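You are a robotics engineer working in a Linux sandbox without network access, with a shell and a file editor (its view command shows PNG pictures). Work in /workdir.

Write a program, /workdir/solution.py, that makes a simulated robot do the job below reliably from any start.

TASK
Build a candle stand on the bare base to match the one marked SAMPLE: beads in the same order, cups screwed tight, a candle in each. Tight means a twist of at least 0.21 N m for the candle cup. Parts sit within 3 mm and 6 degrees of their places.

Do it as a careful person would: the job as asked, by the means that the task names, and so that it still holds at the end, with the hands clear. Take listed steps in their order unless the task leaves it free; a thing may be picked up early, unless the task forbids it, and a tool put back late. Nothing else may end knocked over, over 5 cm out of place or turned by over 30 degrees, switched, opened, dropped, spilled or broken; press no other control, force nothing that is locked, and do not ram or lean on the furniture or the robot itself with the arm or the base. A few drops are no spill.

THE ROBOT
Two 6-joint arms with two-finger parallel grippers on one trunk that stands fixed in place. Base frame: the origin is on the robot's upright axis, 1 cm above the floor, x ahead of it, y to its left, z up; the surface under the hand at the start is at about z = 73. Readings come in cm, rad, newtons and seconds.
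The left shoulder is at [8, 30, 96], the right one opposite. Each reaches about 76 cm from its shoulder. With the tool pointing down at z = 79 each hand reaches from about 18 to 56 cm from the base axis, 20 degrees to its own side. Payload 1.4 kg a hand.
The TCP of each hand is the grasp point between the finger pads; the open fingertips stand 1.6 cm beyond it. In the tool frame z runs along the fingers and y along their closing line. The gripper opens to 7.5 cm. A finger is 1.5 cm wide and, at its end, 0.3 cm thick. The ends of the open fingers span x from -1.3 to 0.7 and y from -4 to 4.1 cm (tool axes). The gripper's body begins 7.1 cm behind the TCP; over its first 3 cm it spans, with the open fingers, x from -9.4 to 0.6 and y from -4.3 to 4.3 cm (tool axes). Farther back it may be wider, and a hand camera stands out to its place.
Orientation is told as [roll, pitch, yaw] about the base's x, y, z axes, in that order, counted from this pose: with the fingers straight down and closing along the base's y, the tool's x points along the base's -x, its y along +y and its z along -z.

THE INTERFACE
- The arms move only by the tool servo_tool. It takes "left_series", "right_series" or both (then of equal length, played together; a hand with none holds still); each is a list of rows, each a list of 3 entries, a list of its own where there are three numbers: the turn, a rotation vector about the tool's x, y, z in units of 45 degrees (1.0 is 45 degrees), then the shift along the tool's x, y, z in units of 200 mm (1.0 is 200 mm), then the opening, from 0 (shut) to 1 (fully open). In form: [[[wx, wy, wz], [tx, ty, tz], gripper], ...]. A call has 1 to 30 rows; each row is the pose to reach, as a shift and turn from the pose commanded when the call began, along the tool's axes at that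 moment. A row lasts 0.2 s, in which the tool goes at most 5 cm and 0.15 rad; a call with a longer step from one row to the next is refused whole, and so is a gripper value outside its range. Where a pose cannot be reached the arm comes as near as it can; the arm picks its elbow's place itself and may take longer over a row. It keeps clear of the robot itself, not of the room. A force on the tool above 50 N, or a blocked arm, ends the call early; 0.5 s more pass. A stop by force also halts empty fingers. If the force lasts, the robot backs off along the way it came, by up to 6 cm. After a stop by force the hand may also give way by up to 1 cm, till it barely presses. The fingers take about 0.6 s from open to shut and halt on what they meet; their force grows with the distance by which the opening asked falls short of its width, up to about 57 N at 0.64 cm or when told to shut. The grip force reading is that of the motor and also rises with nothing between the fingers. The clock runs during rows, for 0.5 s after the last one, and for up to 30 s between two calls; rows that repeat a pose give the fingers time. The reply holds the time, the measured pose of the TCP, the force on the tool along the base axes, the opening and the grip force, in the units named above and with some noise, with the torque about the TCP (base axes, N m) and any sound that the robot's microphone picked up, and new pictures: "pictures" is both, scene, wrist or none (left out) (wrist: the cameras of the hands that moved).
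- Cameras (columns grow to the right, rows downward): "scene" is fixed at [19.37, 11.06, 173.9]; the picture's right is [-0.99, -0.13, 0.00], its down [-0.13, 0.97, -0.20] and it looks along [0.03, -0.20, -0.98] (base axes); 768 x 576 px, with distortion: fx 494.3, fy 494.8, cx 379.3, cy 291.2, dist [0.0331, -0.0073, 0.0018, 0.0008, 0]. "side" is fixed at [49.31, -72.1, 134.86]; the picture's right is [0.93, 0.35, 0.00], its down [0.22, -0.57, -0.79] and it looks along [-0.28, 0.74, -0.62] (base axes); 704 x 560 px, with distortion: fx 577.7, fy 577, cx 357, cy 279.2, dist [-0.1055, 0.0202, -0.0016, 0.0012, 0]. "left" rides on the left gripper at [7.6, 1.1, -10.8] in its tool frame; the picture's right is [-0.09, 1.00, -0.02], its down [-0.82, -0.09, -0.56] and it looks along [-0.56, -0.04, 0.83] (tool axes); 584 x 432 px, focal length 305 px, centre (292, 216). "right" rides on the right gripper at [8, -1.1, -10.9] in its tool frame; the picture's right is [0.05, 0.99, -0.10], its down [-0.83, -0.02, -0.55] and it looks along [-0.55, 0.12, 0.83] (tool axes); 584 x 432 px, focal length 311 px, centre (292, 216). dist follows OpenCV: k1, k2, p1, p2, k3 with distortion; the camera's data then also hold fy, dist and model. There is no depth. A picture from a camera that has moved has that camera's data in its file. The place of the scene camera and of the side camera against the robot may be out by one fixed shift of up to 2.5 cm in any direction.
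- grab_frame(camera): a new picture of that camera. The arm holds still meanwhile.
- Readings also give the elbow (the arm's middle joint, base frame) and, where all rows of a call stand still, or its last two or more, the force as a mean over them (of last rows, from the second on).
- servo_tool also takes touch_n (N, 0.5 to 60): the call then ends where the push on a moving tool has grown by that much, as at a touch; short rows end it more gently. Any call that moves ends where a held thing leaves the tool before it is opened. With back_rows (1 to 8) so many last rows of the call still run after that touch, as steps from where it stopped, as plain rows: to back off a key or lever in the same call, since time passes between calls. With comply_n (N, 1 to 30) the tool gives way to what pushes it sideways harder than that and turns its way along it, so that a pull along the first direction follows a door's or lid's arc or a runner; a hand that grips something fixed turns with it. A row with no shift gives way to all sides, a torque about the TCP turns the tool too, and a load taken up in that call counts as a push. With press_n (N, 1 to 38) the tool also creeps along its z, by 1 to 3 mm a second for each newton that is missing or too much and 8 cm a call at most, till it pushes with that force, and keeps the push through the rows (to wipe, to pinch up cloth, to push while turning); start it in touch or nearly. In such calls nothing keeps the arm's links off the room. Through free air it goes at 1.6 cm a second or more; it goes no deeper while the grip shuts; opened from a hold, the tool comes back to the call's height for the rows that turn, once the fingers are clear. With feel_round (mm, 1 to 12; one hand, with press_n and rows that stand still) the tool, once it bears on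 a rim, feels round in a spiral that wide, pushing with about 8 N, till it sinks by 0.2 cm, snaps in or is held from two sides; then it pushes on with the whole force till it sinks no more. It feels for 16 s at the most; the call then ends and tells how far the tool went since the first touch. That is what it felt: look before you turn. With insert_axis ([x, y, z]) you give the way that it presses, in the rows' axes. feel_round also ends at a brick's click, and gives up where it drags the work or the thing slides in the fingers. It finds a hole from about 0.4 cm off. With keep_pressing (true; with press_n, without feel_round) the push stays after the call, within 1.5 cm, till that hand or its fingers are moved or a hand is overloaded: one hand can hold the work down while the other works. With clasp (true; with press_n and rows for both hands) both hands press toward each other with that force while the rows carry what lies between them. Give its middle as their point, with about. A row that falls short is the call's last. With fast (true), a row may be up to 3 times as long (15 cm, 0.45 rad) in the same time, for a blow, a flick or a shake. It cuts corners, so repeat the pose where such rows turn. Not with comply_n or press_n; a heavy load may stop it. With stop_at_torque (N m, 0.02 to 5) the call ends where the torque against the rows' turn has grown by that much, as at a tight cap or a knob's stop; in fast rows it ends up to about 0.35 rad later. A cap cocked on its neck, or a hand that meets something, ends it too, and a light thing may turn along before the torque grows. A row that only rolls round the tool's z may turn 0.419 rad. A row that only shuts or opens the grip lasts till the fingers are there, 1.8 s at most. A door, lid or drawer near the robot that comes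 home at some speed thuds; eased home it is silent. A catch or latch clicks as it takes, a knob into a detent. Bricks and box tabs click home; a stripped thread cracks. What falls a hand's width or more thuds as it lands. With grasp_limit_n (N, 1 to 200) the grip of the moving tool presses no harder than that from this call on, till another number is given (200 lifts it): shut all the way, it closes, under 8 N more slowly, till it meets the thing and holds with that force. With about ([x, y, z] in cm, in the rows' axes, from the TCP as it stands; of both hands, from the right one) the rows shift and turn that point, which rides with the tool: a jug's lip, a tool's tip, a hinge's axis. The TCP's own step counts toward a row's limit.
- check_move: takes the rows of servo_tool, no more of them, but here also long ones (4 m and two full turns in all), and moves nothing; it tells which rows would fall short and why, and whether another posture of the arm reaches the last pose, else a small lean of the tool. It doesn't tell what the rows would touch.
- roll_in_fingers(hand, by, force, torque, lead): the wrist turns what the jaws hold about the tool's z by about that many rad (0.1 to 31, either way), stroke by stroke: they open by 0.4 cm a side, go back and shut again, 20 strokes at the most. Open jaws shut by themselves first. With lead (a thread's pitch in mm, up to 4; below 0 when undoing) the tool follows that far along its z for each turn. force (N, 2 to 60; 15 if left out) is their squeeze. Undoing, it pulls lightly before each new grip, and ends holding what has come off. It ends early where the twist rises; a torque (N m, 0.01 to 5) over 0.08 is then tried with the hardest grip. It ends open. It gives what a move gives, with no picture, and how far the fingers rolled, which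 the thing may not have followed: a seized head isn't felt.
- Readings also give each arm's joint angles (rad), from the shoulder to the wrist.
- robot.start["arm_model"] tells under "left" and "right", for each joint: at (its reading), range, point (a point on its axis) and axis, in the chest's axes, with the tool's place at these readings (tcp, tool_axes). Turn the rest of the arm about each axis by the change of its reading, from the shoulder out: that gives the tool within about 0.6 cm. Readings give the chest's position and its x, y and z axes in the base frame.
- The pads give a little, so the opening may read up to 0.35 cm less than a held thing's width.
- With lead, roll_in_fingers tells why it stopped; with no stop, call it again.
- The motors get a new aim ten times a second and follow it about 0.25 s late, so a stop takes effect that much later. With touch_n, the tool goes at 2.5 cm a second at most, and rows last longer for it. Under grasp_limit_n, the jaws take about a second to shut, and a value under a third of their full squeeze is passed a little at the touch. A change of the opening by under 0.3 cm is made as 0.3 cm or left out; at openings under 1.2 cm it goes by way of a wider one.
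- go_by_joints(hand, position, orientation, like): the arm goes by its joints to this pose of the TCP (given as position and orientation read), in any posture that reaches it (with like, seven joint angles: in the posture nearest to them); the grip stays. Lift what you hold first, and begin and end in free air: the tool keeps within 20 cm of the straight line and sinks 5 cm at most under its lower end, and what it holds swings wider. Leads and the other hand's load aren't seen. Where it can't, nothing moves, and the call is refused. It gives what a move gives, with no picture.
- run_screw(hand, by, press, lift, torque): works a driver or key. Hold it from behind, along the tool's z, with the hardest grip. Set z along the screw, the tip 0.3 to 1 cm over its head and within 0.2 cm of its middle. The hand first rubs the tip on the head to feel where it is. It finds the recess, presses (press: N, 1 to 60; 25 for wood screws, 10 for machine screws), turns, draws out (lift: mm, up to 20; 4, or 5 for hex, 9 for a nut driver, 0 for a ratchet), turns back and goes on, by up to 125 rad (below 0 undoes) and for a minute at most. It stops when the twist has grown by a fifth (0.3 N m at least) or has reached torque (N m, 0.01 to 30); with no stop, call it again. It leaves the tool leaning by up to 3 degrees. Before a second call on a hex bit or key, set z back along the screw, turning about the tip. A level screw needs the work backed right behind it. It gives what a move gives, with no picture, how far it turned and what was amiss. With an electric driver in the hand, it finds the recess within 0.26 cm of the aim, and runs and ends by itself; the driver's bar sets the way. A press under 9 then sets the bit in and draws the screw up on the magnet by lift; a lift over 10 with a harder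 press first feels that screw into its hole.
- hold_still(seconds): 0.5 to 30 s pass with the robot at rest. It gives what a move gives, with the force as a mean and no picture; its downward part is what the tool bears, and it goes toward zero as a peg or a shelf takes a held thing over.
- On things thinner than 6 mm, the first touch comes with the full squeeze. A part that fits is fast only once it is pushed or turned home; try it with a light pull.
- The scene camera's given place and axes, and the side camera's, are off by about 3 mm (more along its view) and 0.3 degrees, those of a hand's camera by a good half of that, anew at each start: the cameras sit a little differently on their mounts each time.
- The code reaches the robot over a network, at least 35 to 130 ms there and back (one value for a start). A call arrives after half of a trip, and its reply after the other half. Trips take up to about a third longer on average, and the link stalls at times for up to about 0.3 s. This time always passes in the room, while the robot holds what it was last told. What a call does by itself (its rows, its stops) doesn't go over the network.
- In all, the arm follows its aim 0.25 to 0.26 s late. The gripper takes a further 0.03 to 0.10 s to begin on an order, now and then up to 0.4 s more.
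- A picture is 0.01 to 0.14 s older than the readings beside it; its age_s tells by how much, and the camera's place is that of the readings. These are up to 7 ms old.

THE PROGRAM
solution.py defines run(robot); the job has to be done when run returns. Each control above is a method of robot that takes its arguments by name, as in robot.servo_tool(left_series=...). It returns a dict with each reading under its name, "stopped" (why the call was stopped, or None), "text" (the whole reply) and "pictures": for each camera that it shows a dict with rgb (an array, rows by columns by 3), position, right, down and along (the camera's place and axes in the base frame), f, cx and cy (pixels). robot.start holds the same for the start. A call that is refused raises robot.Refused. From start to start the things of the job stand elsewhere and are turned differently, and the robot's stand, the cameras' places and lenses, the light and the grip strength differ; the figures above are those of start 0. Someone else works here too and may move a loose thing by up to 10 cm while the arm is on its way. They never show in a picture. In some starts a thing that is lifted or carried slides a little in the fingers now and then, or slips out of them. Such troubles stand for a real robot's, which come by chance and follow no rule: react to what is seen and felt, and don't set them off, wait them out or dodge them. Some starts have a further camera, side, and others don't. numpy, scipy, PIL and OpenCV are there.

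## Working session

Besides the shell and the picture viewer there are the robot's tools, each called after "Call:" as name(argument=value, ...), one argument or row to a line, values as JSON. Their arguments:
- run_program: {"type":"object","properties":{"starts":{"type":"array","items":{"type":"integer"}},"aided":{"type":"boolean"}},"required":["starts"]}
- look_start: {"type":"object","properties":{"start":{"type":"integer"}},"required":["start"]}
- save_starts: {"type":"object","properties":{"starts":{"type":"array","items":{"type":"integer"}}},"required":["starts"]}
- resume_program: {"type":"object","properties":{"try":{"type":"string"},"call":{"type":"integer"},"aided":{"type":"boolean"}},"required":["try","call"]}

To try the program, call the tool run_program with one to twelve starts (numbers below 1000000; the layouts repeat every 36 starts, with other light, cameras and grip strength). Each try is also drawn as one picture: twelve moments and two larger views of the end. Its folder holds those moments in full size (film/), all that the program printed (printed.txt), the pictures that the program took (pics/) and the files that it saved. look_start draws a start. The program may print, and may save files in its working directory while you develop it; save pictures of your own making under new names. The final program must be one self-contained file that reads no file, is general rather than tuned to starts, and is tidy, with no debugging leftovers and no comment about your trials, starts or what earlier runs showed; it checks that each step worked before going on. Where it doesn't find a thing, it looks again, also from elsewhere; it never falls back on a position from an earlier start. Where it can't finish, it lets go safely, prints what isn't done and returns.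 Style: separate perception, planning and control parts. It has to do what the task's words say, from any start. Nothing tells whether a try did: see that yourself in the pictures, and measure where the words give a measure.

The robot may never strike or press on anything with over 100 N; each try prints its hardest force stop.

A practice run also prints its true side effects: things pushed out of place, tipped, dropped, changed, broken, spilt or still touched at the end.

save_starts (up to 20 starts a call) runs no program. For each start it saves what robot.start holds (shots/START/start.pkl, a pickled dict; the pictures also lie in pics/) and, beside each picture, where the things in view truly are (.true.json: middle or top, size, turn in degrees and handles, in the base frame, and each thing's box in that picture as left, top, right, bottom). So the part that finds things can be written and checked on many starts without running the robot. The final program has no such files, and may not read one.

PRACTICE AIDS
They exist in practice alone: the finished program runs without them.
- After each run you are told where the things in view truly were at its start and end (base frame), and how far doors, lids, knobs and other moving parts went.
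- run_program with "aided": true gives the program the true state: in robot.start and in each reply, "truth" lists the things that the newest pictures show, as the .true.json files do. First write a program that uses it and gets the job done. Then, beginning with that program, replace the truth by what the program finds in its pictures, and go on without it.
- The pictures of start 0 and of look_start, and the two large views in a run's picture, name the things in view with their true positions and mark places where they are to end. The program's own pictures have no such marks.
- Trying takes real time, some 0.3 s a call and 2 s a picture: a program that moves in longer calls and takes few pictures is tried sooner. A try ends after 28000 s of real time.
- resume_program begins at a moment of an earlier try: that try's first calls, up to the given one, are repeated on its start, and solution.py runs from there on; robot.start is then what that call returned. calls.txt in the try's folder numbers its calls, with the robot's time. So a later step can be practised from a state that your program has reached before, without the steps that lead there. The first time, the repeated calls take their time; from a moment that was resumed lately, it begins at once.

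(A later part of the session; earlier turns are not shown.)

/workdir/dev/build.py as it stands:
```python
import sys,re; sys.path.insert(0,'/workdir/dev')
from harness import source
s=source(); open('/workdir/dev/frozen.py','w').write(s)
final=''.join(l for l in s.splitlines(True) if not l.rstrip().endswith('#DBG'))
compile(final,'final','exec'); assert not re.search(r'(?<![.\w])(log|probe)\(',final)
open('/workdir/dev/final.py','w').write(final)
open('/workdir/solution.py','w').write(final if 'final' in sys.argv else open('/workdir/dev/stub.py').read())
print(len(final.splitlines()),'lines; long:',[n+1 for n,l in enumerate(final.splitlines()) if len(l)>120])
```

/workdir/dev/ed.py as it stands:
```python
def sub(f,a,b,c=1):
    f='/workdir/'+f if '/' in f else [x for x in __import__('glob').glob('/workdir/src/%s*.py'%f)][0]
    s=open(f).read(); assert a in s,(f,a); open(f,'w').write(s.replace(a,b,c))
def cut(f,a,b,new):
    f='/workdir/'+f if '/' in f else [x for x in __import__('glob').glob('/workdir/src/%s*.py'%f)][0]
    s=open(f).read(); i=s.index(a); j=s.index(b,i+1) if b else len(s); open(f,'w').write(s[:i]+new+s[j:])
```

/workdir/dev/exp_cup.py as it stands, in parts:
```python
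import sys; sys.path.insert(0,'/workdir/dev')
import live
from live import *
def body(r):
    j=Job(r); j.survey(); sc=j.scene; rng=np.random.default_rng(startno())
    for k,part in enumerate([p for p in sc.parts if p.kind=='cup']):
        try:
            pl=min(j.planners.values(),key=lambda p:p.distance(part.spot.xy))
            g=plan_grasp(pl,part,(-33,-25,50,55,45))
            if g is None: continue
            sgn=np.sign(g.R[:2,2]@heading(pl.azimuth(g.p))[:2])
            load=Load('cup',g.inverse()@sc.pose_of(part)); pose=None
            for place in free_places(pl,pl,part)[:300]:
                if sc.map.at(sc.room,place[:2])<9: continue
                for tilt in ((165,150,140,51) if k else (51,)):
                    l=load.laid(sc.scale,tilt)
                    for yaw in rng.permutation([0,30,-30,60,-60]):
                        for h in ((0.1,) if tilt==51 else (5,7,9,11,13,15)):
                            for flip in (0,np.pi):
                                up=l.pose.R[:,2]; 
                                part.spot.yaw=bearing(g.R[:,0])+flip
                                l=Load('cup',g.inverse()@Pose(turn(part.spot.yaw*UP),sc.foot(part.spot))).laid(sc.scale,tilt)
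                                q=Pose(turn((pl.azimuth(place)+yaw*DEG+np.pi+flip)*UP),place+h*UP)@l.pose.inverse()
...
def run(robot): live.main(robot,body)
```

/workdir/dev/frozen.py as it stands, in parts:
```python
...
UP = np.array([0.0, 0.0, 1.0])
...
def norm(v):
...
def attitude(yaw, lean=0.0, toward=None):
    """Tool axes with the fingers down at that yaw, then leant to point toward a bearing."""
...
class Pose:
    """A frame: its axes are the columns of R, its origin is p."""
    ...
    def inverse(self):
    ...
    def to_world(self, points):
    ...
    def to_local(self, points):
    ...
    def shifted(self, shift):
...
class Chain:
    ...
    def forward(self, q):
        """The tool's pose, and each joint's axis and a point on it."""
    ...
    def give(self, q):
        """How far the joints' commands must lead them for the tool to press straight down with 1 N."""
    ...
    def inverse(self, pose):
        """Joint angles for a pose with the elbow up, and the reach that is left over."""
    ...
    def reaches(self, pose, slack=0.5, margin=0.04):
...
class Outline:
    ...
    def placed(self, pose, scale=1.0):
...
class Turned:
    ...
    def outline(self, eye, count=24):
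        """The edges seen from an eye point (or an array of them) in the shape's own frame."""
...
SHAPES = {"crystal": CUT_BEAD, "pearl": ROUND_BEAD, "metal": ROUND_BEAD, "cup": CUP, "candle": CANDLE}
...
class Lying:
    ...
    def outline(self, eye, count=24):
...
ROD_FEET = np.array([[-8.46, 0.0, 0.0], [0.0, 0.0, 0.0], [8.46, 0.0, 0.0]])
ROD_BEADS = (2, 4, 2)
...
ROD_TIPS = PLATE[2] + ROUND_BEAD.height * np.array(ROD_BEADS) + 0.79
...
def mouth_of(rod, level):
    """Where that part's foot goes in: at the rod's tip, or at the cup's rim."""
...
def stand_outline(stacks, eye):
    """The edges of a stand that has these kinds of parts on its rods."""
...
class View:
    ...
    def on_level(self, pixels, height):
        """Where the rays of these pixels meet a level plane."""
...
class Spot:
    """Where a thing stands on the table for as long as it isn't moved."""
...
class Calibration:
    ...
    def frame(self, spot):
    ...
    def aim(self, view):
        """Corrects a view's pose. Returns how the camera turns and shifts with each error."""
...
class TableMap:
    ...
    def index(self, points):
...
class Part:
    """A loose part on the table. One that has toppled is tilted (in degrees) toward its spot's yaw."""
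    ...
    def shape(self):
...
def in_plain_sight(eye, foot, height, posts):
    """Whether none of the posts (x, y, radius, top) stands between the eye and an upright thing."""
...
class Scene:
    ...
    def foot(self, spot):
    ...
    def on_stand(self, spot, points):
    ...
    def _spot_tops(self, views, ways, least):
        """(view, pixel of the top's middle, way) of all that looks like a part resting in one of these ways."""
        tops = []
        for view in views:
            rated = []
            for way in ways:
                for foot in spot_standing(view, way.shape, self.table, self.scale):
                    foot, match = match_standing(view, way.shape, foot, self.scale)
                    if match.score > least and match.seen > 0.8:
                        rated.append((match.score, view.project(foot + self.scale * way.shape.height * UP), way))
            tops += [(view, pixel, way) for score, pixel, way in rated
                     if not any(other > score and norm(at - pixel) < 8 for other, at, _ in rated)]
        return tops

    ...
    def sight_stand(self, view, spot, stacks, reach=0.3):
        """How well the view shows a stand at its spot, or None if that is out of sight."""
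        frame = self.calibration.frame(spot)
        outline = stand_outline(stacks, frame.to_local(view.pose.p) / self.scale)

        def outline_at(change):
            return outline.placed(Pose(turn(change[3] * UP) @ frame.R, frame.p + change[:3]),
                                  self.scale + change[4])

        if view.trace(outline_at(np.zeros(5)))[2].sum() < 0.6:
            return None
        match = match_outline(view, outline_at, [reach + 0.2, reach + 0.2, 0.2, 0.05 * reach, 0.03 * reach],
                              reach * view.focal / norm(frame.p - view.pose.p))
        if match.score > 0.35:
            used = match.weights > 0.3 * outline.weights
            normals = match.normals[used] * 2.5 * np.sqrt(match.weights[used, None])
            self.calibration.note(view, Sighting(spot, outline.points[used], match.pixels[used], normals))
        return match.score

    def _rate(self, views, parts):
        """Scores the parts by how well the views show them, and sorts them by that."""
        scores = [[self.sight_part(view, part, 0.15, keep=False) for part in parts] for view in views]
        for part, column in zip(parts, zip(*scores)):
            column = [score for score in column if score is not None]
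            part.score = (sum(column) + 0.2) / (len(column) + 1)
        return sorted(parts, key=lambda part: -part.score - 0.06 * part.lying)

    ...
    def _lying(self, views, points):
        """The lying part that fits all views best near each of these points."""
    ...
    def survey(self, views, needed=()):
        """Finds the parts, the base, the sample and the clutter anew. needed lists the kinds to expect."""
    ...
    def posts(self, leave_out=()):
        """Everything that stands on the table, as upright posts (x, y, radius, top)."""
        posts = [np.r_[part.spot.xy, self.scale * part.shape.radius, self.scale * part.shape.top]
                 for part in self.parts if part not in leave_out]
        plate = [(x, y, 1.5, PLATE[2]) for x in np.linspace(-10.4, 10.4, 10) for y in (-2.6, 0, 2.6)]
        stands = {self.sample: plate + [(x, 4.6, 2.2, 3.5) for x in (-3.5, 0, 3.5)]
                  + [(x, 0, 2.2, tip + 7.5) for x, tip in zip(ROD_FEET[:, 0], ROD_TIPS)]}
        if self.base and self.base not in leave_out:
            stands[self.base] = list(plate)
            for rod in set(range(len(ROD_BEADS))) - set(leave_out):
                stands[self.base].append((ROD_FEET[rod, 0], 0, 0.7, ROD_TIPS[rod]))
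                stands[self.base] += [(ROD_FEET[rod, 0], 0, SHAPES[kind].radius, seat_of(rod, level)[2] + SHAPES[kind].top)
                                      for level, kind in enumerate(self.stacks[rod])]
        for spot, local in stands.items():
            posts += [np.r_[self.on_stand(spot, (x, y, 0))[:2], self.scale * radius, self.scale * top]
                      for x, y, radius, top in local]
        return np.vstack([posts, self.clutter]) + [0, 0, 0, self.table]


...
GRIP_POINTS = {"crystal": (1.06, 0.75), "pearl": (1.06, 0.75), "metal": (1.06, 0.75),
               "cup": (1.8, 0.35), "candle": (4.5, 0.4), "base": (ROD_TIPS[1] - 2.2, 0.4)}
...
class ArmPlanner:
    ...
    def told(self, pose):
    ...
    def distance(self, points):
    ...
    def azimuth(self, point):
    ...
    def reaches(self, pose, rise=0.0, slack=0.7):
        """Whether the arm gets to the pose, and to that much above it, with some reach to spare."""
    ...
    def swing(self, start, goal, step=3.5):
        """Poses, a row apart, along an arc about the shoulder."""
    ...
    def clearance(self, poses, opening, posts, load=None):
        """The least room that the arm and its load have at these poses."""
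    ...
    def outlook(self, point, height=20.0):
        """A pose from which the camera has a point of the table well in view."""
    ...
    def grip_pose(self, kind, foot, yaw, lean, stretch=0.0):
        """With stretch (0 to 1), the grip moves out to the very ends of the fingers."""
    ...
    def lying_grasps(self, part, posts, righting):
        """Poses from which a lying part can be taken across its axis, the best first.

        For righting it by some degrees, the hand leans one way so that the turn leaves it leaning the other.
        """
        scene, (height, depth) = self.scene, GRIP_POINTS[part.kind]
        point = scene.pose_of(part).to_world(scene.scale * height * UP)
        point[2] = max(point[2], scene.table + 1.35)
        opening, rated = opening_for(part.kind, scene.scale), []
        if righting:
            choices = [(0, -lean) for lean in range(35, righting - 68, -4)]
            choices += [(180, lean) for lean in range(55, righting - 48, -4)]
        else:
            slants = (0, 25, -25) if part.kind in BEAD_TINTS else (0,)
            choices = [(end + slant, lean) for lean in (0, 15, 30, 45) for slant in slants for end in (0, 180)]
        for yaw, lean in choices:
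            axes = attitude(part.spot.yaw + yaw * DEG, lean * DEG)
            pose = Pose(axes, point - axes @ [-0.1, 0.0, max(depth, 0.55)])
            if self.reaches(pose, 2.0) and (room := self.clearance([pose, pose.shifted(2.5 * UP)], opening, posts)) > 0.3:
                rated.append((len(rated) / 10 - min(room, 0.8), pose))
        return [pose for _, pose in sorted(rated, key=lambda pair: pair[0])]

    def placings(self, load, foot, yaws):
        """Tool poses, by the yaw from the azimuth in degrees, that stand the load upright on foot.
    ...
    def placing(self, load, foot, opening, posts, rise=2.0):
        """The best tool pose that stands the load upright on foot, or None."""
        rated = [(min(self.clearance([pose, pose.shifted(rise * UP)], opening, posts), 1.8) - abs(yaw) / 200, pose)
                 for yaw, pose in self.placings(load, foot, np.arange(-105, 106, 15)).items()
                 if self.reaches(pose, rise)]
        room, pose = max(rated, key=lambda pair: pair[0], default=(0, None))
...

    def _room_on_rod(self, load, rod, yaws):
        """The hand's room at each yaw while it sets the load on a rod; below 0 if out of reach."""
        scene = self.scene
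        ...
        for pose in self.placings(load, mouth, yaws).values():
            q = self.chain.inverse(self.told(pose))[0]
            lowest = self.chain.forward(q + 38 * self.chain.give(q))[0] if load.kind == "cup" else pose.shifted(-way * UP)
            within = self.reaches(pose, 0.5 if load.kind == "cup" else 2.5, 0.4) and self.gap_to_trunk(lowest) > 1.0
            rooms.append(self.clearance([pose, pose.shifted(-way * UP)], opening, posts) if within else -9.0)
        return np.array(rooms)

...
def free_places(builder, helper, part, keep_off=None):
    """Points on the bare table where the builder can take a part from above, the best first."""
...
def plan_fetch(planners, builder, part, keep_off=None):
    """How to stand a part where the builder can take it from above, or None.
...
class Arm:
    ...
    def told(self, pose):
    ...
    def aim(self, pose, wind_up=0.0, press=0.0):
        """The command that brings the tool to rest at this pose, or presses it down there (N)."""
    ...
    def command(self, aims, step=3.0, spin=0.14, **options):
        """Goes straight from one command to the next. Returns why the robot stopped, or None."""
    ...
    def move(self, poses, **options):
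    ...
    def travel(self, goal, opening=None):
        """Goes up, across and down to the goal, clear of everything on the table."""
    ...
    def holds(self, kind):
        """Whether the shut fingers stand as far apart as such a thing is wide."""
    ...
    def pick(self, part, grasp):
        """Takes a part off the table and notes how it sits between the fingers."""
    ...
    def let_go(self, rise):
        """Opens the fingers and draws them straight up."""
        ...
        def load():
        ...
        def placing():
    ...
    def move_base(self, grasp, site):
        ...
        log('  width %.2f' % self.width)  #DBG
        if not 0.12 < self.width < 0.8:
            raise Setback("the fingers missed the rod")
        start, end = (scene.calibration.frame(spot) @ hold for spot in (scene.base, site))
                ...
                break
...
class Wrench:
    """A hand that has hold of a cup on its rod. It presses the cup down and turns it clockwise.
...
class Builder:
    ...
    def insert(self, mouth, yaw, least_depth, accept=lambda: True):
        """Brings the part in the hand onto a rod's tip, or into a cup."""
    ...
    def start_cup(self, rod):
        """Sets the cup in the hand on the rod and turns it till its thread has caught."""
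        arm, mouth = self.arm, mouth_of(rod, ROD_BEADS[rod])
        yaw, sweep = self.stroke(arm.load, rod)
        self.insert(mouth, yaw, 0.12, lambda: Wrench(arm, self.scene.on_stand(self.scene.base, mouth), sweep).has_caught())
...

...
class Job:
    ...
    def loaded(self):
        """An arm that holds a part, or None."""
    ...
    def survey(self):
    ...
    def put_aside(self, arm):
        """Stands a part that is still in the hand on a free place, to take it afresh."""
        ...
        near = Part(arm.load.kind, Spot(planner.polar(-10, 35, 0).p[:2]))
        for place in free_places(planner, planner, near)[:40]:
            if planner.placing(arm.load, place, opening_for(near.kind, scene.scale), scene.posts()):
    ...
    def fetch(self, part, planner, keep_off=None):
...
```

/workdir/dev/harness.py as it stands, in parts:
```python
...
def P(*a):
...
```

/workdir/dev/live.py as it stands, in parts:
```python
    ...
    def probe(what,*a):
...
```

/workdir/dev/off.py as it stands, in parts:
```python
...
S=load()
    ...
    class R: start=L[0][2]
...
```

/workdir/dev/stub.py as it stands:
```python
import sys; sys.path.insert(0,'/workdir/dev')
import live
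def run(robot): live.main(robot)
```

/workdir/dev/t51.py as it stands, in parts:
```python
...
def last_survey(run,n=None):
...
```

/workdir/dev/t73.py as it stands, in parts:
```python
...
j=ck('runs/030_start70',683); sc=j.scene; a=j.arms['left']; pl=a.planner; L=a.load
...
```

```bash
cd /workdir && cat > /tmp/e1.py <<'E'
import sys; sys.path.insert(0,'/workdir/dev')
from ed import *
cut('e_','            choices = [(0, -lean) for lean in range(35','        else:\n            slants','''            splits = [(share * righting, (1 - share) * righting) for share in (0.39, 0.34, 0.3, 0.26, 0.43, 0.48, 0.52)]
            choices = [(0, -back) for back, _ in splits[:4]] + [(180, ahead) for _, ahead in splits[:1] + splits[4:]]
''')
cut('e_','            splits = [','        else:\n            slants','''            choices = [(0, -share * righting) for share in (0.39, 0.34, 0.3, 0.26)]
            choices += [(180, share * righting) for share in (0.61, 0.57, 0.52, 0.48)]
''')
cut('e_','        rated = [(min(self.clearance([pose, pose.shifted(rise * UP)]','\n    def _room_on_rod','''        rated = []
        for yaw, pose in self.placings(load, foot, np.arange(-105, 106, 15)).items():
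            if self.reaches(pose, rise):
                if (room := self.clearance([pose, pose.shifted(rise * UP)], opening, posts)) > 0.25:
                    rated.append((min(room, 1.8) - abs(yaw) / 200, pose))
        return max(rated, key=lambda pair: pair[0], default=(0, None))[1]
''')
sub('h_','free_places(planner, planner, near)[:40]','free_places(planner, planner, near)[::3]')
E
python3 /tmp/e1.py; cat >> dev/t73.py <<'E'
print(pl.placing(L,place,5.6,sc.posts()) is not None)
# coverage of plans for tilted cups
import random
rng=np.random.default_rng(0); S.log=lambda *a:None
cells=sc.map.cells[sc.room>4]; bad=0
for k in range(40):
    xy=cells[rng.integers(len(cells))]
    if min(p.distance(xy) for p in j.planners.values())>52 or np.min(cdist([xy],sc.posts()[:,:2])-sc.posts()[:,2])<3.5 or xy[0]<22: continue
    p=Part('cup',Spot(xy,rng.uniform(0,6.28)),51 if k%3 else 180); sc.parts.append(p); t=time.time()
    f=plan_fetch(j.planners,j.builder.planner,p); sc.parts.remove(p)
    print(p.tilt,np.round(xy),round(p.spot.yaw/DEG),f and (f.hand,round(np.arccos(min(1,-f.grasp.R[2,2]))/DEG),f.tilt),'%.0fs'%(time.time()-t))
E
python3 dev/t73.py | tail -n +16
```

```text
True
180 [ 51. -14.] 97 ('right', 35, 90) 1s
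51 [31. 44.] 6 ('left', 20, 0) 0s
51 [26. 40.] 328 ('left', 20, 0) 0s
51 [50. -8.] 218 ('right', 29, 0) 1s
51 [46. 35.] 196 ('left', 31, 0) 1s
180 [ 55. -13.] 294 ('right', 35, 90) 1s
51 [44. 29.] 309 ('left', 20, 0) 0s
180 [40. 34.] 263 ('left', 35, 90) 0s
180 [26. 44.] 311 ('left', 35, 90) 1s
51 [ 34. -20.] 45 None 0s
51 [44. 27.] 233 ('left', 20, 0) 1s
51 [ 29. -12.] 138 ('right', 15, 0) 1s
180 [42. 27.] 359 ('left', 27, 90) 1s
51 [ 49. -11.] 247 ('right', 31, 0) 1s
180 [56. 16.] 248 ('left', 31, 90) 3s
51 [44. -5.] 140 ('right', 24, 0) 1s
51 [52.  6.] 260 ('right', 31, 0) 1s
180 [25.  2.] 189 ('left', 23, 90) 2s
51 [33. 33.] 175 ('left', 31, 0) 0s
51 [31. -8.] 320 ('right', 20, 0) 1s
180 [23.  0.] 129 ('left', 23, 90) 2s
51 [54. 34.] 206 ('left', 31, 0) 0s
51 [29. 39.] 214 ('left', 0, 51) 2s
180 [31. 17.] 122 ('left', 51, 90) 0s
```

```bash
cd /workdir && python3 - <<'E'
import sys; sys.path.insert(0,'dev')
from ed import *
sub('dev/exp_cup.py',"((165,150,140,51) if k else (51,))","(150,140)")
sub('dev/exp_cup.py',"free_places(pl,pl,part)[:300]","sorted(free_places(pl,pl,part),key=lambda x:-pl.distance(x))[::3]")
sub('dev/exp_cup.py',"(-33,-25,50,55,45)","(-33,-25,-15)")
sub('dev/exp_cup.py',"    j.run()\n","""    for _ in range(6):
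        j.survey(); S.probe('step',j)
        if j.loaded(): j.put_aside(j.loaded())
        L=[p for p in sc.parts if p.lying]
        if not L: break
        try:
            for p in L: j.fetch(p,min(j.planners.values(),key=lambda q:q.distance(p.spot.xy)))
        except Setback as e: P('SETBACK',e)
""")
E
python3 dev/build.py; cp dev/exp_cup.py solution.py
```

```text
2360 lines; long: [988, 1080, 1189, 1236, 1437, 1462, 1499, 1898, 2100, 2118]
```

Call:
run_program(
  starts=[68,70],
  aided=true,
)

```text
start 68: the program ran to its end; ended at 209 s after 132 calls; force stops 0; side effects: none; picture: runs/031_start68/film.png
truly, at the start (base frame, cm): bare stand base middle [34.3, 3.9, 79.1], turned -158.0 degrees; crystal bead middle [35.8, 18.8, 74.9], turned 7.0 degrees; pearl bead middle [42.3, 22.4, 74.9], turned 43.0 degrees; wax candle middle [33.5, -7.0, 77.0], turned -56.0 degrees; metal bead middle [51.6, -4.5, 74.9], turned 148.0 degrees; pearl bead middle [47.5, 10.8, 74.9], turned 93.0 degrees; crystal bead middle [51.7, 28.4, 74.9], turned 90.0 degrees; metal bead middle [55.9, -1.5, 74.9], turned 113.0 degrees; wax candle middle [49.4, -16.2, 77.0], turned -141.0 degrees; crystal bead middle [50.6, 22.4, 74.9], turned -48.0 degrees; pearl bead middle [25.5, 33.3, 74.9], turned 158.0 degrees; wax candle middle [40.4, -16.0, 77.0], turned -85.0 degrees; candle cup middle [27.3, -16.7, 75.1], turned -40.0 degrees; candle cup middle [29.0, 18.3, 75.1], turned 177.0 degrees; candle cup middle [26.4, 11.4, 75.1], turned 17.0 degrees; earring box middle [27.4, 54.8, 74.7], turned -63.0 degrees
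truly, at the end (base frame, cm): bare stand base middle [34.3, 3.9, 79.1], turned -158.0 degrees; crystal bead middle [35.8, 18.8, 74.9], turned 7.0 degrees; pearl bead middle [42.3, 22.4, 74.9], turned 43.0 degrees; wax candle middle [33.5, -7.0, 77.0], turned -56.0 degrees; metal bead middle [51.6, -4.5, 74.9], turned 148.0 degrees; pearl bead middle [47.5, 10.8, 74.9], turned 93.0 degrees; crystal bead middle [51.7, 28.4, 74.9], turned 90.0 degrees; metal bead middle [55.9, -1.5, 74.9], turned 113.0 degrees; wax candle middle [49.4, -16.2, 77.0], turned -141.0 degrees; crystal bead middle [50.6, 22.4, 74.9], turned -48.0 degrees; pearl bead middle [25.5, 33.3, 74.9], turned 158.0 degrees; wax candle middle [40.4, -16.0, 77.0], turned -85.0 degrees; candle cup middle [27.3, -16.7, 75.1], turned -40.0 degrees; candle cup middle [29.0, 18.3, 75.1], turned 177.0 degrees; candle cup middle [26.4, 11.4, 75.1], turned 17.0 degrees; earring box middle [27.4, 54.8, 74.7], turned -63.0 degrees

start 70: the program ran to its end; ended at 211 s after 132 calls; force stops 0; side effects: none; picture: runs/031_start70/film.png
truly, at the start (base frame, cm): bare stand base middle [40.8, 4.7, 79.9], turned 64.0 degrees; crystal bead middle [32.7, -11.7, 75.6], turned 133.0 degrees; pearl bead middle [23.6, -25.0, 75.6], turned -22.0 degrees; wax candle middle [40.5, -21.2, 77.8], turned 13.0 degrees; metal bead middle [38.6, 35.2, 75.6], turned 111.0 degrees; pearl bead middle [62.1, 23.1, 75.6], turned 108.0 degrees; crystal bead middle [27.9, 6.7, 75.6], turned 74.0 degrees; metal bead middle [43.9, 27.6, 75.6], turned 174.0 degrees; wax candle middle [27.4, -16.6, 77.8], turned -108.0 degrees; crystal bead middle [29.0, 25.5, 75.6], turned 163.0 degrees; pearl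 bead middle [53.2, 7.5, 75.6], turned -41.0 degrees; wax candle middle [31.6, -26.1, 77.8], turned 171.0 degrees; candle cup middle [22.0, -8.0, 75.9], turned -31.0 degrees; candle cup middle [29.5, 17.7, 75.9], turned -73.0 degrees; candle cup middle [25.9, 40.3, 75.9], turned 77.0 degrees
truly, at the end (base frame, cm): bare stand base middle [40.8, 4.7, 79.9], turned 64.0 degrees; crystal bead middle [32.7, -11.7, 75.6], turned 133.0 degrees; pearl bead middle [23.6, -25.0, 75.6], turned -22.0 degrees; wax candle middle [40.5, -21.2, 77.8], turned 13.0 degrees; metal bead middle [38.6, 35.2, 75.6], turned 111.0 degrees; pearl bead middle [62.1, 23.1, 75.6], turned 108.0 degrees; crystal bead middle [27.9, 6.7, 75.6], turned 74.0 degrees; metal bead middle [43.9, 27.6, 75.6], turned 174.0 degrees; wax candle middle [27.4, -16.6, 77.8], turned -108.0 degrees; crystal bead middle [29.0, 25.5, 75.6], turned 163.0 degrees; pearl bead middle [53.2, 7.5, 75.6], turned -41.0 degrees; wax candle middle [31.6, -26.1, 77.8], turned 171.0 degrees; candle cup middle [22.0, -8.0, 75.9], turned -31.0 degrees; candle cup middle [29.5, 17.7, 75.9], turned -73.0 degrees; candle cup middle [25.9, 40.3, 75.9], turned 77.0 degrees; earring box middle [36.8, 56.2, 75.4], turned -115.0 degrees
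```

```bash
cd /workdir && python3 - <<'E'
import sys; sys.path.insert(0,'dev')
from ed import *
cut('dev/exp_cup.py',"def body","    for _ in range(6)","""def plan(j,part):
    sc=j.scene
    for pl in j.planners.values():
        for side in (90,-90,75,-75):
            g=pl.grip_pose('cup',sc.foot(part.spot),pl.azimuth(part.spot.xy)+side*DEG,55*DEG)
            if not(pl.reaches(g,2) and pl.clearance([g],5.7,sc.posts([part]))>.4): continue
            for place in free_places(pl,pl,part)[::3]:
                if sc.map.at(sc.room,place[:2])<9: continue
                for h in (10,11,12,13):
                    q=Pose(attitude(pl.azimuth(place)+side*DEG,-88*DEG),place+h*UP)
                    if pl.reaches(q,1) and pl.clearance([q],5.7,sc.posts([part]))>.6: return pl,g,q,place
def body(r):
    j=Job(r); j.survey(); sc=j.scene
    for k,part in enumerate([p for p in sc.parts if p.kind=='cup']):
        try:
            if not (x:=plan(j,part)): continue
            pl,g,pose,place=x
            P('TOPPLE',place); a=j.use(pl.hand); a.pick(part,g); a.travel(pose); a.let_go(3); sc.parts.append(Part('cup',Spot(place[:2]),0,0.1))
            a.travel(pl.outlook(place))
        except Setback as e:
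            P('FAILED',e); j.survey()
""")
E
cat > dev/t74.py <<'E'
from exp_cup import *
for r in ('031_start68','031_start70','030_start69','030_start66'):
    f=sorted(glob.glob('runs/%s/ck1[37]?.pkl'%r))[0]; j=pickle.load(open(f,'rb'))
    print(r,[(x:=plan(j,p)) and x[2].p for p in j.scene.parts if p.kind=='cup'])
E
python3 dev/t74.py; cp dev/exp_cup.py solution.py
```

```text
031_start68 [None, None, None]
031_start70 [None, None, None]
030_start69 [None, None, None]
030_start66 [None, None, None]
```

```bash
cd /workdir && cat > dev/t75.py <<'E'
from t51 import *
S.log=lambda *a:None
for run in sorted(glob.glob('runs/028*')+glob.glob('runs/030*'))[int(sys.argv[1])::2]:
    j,V,T=last_survey(run,[int(l.split()[1][1:]) for l in open(run+'/out.txt') if l.startswith('SURVEY') and os.path.exists(run+'/ck%s.pkl'%l.split()[1][1:])][0]); sc=j.scene
    P_=[p for p in sc.parts if not p.lying and p.score<.53]
    r=sc._lying(V,[p.spot.xy for p in P_]); sc._rate(V,r)
    print(run,['%s %.2f: %s %d %.2f'%(p.kind,p.score,q.kind,q.tilt,q.score) for p,q in zip(P_,r)],flush=True)
E
(OMP_NUM_THREADS=1 python3 dev/t75.py 0 > /tmp/o0.txt 2>&1 & OMP_NUM_THREADS=1 python3 dev/t75.py 1 > /tmp/o1.txt 2>&1; wait); cat /tmp/o0.txt /tmp/o1.txt
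```

```text
runs/028_start23 ['cup 0.50: cup 51 0.31', 'crystal 0.50: pearl 90 0.28', 'cup 0.47: cup 180 0.41', 'metal 0.43: pearl 90 0.18', 'cup 0.40: cup 51 0.28']
runs/028_start31 []
runs/028_start33 ['metal 0.51: pearl 90 0.21', 'cup 0.49: cup 51 0.39']
runs/028_start35 ['metal 0.53: pearl 90 0.28', 'cup 0.51: cup 51 0.35', 'cup 0.45: cup 51 0.29']
runs/030_start66 ['cup 0.53: cup 51 0.31', 'metal 0.51: pearl 90 0.26']
runs/030_start69 ['metal 0.51: pearl 90 0.25', 'cup 0.50: cup 51 0.38']
runs/028_start30 ['crystal 0.52: pearl 90 0.31', 'cup 0.50: cup 180 0.33', 'cup 0.43: cup 51 0.33']
runs/028_start32 ['cup 0.52: cup 51 0.33', 'metal 0.49: cup 180 0.21', 'metal 0.48: cup 180 0.18']
runs/028_start34 ['crystal 0.51: pearl 90 0.31', 'cup 0.47: cup 180 0.27']
runs/028_start4 ['cup 0.50: cup 180 0.34']
runs/030_start68 ['cup 0.49: cup 51 0.34', 'pearl 0.46: pearl 90 0.30']
runs/030_start70 []
```

```bash
cd /workdir && python3 - <<'E'
import sys; sys.path.insert(0,'dev')
from ed import *
sub('d2',"-part.score - 0.06 * part.lying)","-part.score - 0.06 * (part.lying and part.kind != \"cup\"))")
E
python3 dev/build.py final; awk 'length>120 {print FILENAME": "FNR": "$0}' solution.py
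```

```text
2360 lines; long: [988, 1080, 1189, 1236, 1437, 1462, 1499, 1898, 2100, 2118]
solution.py: 988:         return np.reshape([np.r_[view.on_level(pixel, self.table + self.scale * way.shape.height)[:2], 99 * ways.index(way)]
solution.py: 1080:             if part.score > 0.285 + 0.06 * part.lying and all(norm(part.spot.xy - other.spot.xy) > 2.5 for other in parts):
solution.py: 1189:                 outlines.append(stand_outline(stacks, frame.to_local(view.pose.p) / self.scale).placed(frame, self.scale))
solution.py: 1236:                 stands[self.base] += [(ROD_FEET[rod, 0], 0, SHAPES[kind].radius, seat_of(rod, level)[2] + SHAPES[kind].top)
solution.py: 1437:                         hidden = sum(not in_plain_sight(pose.to_world(self.eye) + rise * UP, foot, GRIP_POINTS[kind][0], posts)
solution.py: 1462:             if self.reaches(pose, 2.0) and (room := self.clearance([pose, pose.shifted(2.5 * UP)], opening, posts)) > 0.3:
solution.py: 1499:             lowest = self.chain.forward(q + 38 * self.chain.give(q))[0] if load.kind == "cup" else pose.shifted(-way * UP)
solution.py: 1898:             self.command([self.aim(self.pose.shifted((self.scene.table - (self.pose @ self.load.pose).p[2]) * UP))], 0.5)
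solution.py: 2100:             arm.move([arm.pose.shifted(2 * UP), *self.planner.swing(arm.pose.shifted(2 * UP), poised.shifted(UP))], step=0.7)
solution.py: 2118:         self.insert(mouth, yaw, 0.12, lambda: Wrench(arm, self.scene.on_stand(self.scene.base, mouth), sweep).has_caught())
```

```bash
cd /workdir && cat > /tmp/e1.py <<'E'
import sys; sys.path.insert(0,'/workdir/dev')
from ed import *
sub('d2','''        return np.reshape([np.r_[view.on_level(pixel, self.table + self.scale * way.shape.height)[:2], 99 * ways.index(way)]
                           for view, pixel, way in tops], (-1, 3))''','''        places = [view.on_level(pixel, self.table + self.scale * way.shape.height)[:2] for view, pixel, way in tops]
        return np.c_[np.reshape(places, (-1, 2)), [99 * ways.index(way) for way in ways]]''')
sub('d2','''            if part.score > 0.285 + 0.06 * part.lying and all(norm(part.spot.xy - other.spot.xy) > 2.5 for other in parts):''','''            apart = all(norm(part.spot.xy - other.spot.xy) > 2.5 for other in parts)
            if apart and part.score > 0.285 + 0.06 * part.lying:''')
sub('d2','''                outlines.append(stand_outline(stacks, frame.to_local(view.pose.p) / self.scale).placed(frame, self.scale))''','''                outline = stand_outline(stacks, frame.to_local(view.pose.p) / self.scale)
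                outlines.append(outline.placed(frame, self.scale))''')
sub('d2','''                stands[self.base].append((ROD_FEET[rod, 0], 0, 0.7, ROD_TIPS[rod]))
                stands[self.base] += [(ROD_FEET[rod, 0], 0, SHAPES[kind].radius,''','''                x = ROD_FEET[rod, 0]
                stands[self.base].append((x, 0, 0.7, ROD_TIPS[rod]))
                stands[self.base] += [(x, 0, SHAPES[kind].radius,''')
sub('e_','''                        hidden = sum(not in_plain_sight(pose.to_world(self.eye) + rise * UP, foot, GRIP_POINTS[kind][0], posts)
                                     for rise in (0, 7))''','''                        eyes = pose.to_world(self.eye) + np.outer((0, 7), UP)
                        hidden = sum(not in_plain_sight(eye, foot, GRIP_POINTS[kind][0], posts) for eye in eyes)''')
sub('e_','''            if self.reaches(pose, 2.0) and (room := self.clearance([pose, pose.shifted(2.5 * UP)], opening, posts)) > 0.3:
                rated.append(''','''            if self.reaches(pose, 2.0):
                if (room := self.clearance([pose, pose.shifted(2.5 * UP)], opening, posts)) > 0.3:
                    rated.append(''')
sub('e_','''            q = self.chain.inverse(self.told(pose))[0]
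            lowest = self.chain.forward(q + 38 * self.chain.give(q))[0] if load.kind == "cup" else pose.shifted(-way * UP)
''','''            q, seated = self.chain.inverse(self.told(pose))[0], pose.shifted(-way * UP)
            lowest = self.chain.forward(q + 38 * self.chain.give(q))[0] if load.kind == "cup" else seated
''')
sub('e_','self.clearance([pose, pose.shifted(-way * UP)], opening','self.clearance([pose, seated], opening')
sub('g_','''            self.command([self.aim(self.pose.shifted((self.scene.table - (self.pose @ self.load.pose).p[2]) * UP))], 0.5)
''','''            lifted = (self.pose @ self.load.pose).p[2] - self.scene.table
            self.command([self.aim(self.pose.shifted(-lifted * UP))], 0.5)
''')
sub('g_','''            arm.move([arm.pose.shifted(2 * UP), *self.planner.swing(arm.pose.shifted(2 * UP), poised.shifted(UP))], step=0.7)
''','''            lifted = arm.pose.shifted(2 * UP)
            arm.move([lifted, *self.planner.swing(lifted, poised.shifted(UP))], step=0.7)
''')
sub('g_','''        arm, mouth = self.arm, mouth_of(rod, ROD_BEADS[rod])
''','''        arm, scene, mouth = self.arm, self.scene, mouth_of(rod, ROD_BEADS[rod])
''')
sub('g_','Wrench(arm, self.scene.on_stand(self.scene.base, mouth), sweep)','Wrench(arm, scene.on_stand(scene.base, mouth), sweep)')
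sub('g_','''        if not 0.12 < self.width < 0.8:
            raise''','''        if not self.holds("base"):
            raise''')
E
python3 /tmp/e1.py; python3 dev/build.py final; python3 -c "import solution"; python3 -m pyflakes solution.py 2>&1 | head; cp solution.py dev/final_v2.py
```

```text
2366 lines; long: []
python3.13: No module named pyflakes
```

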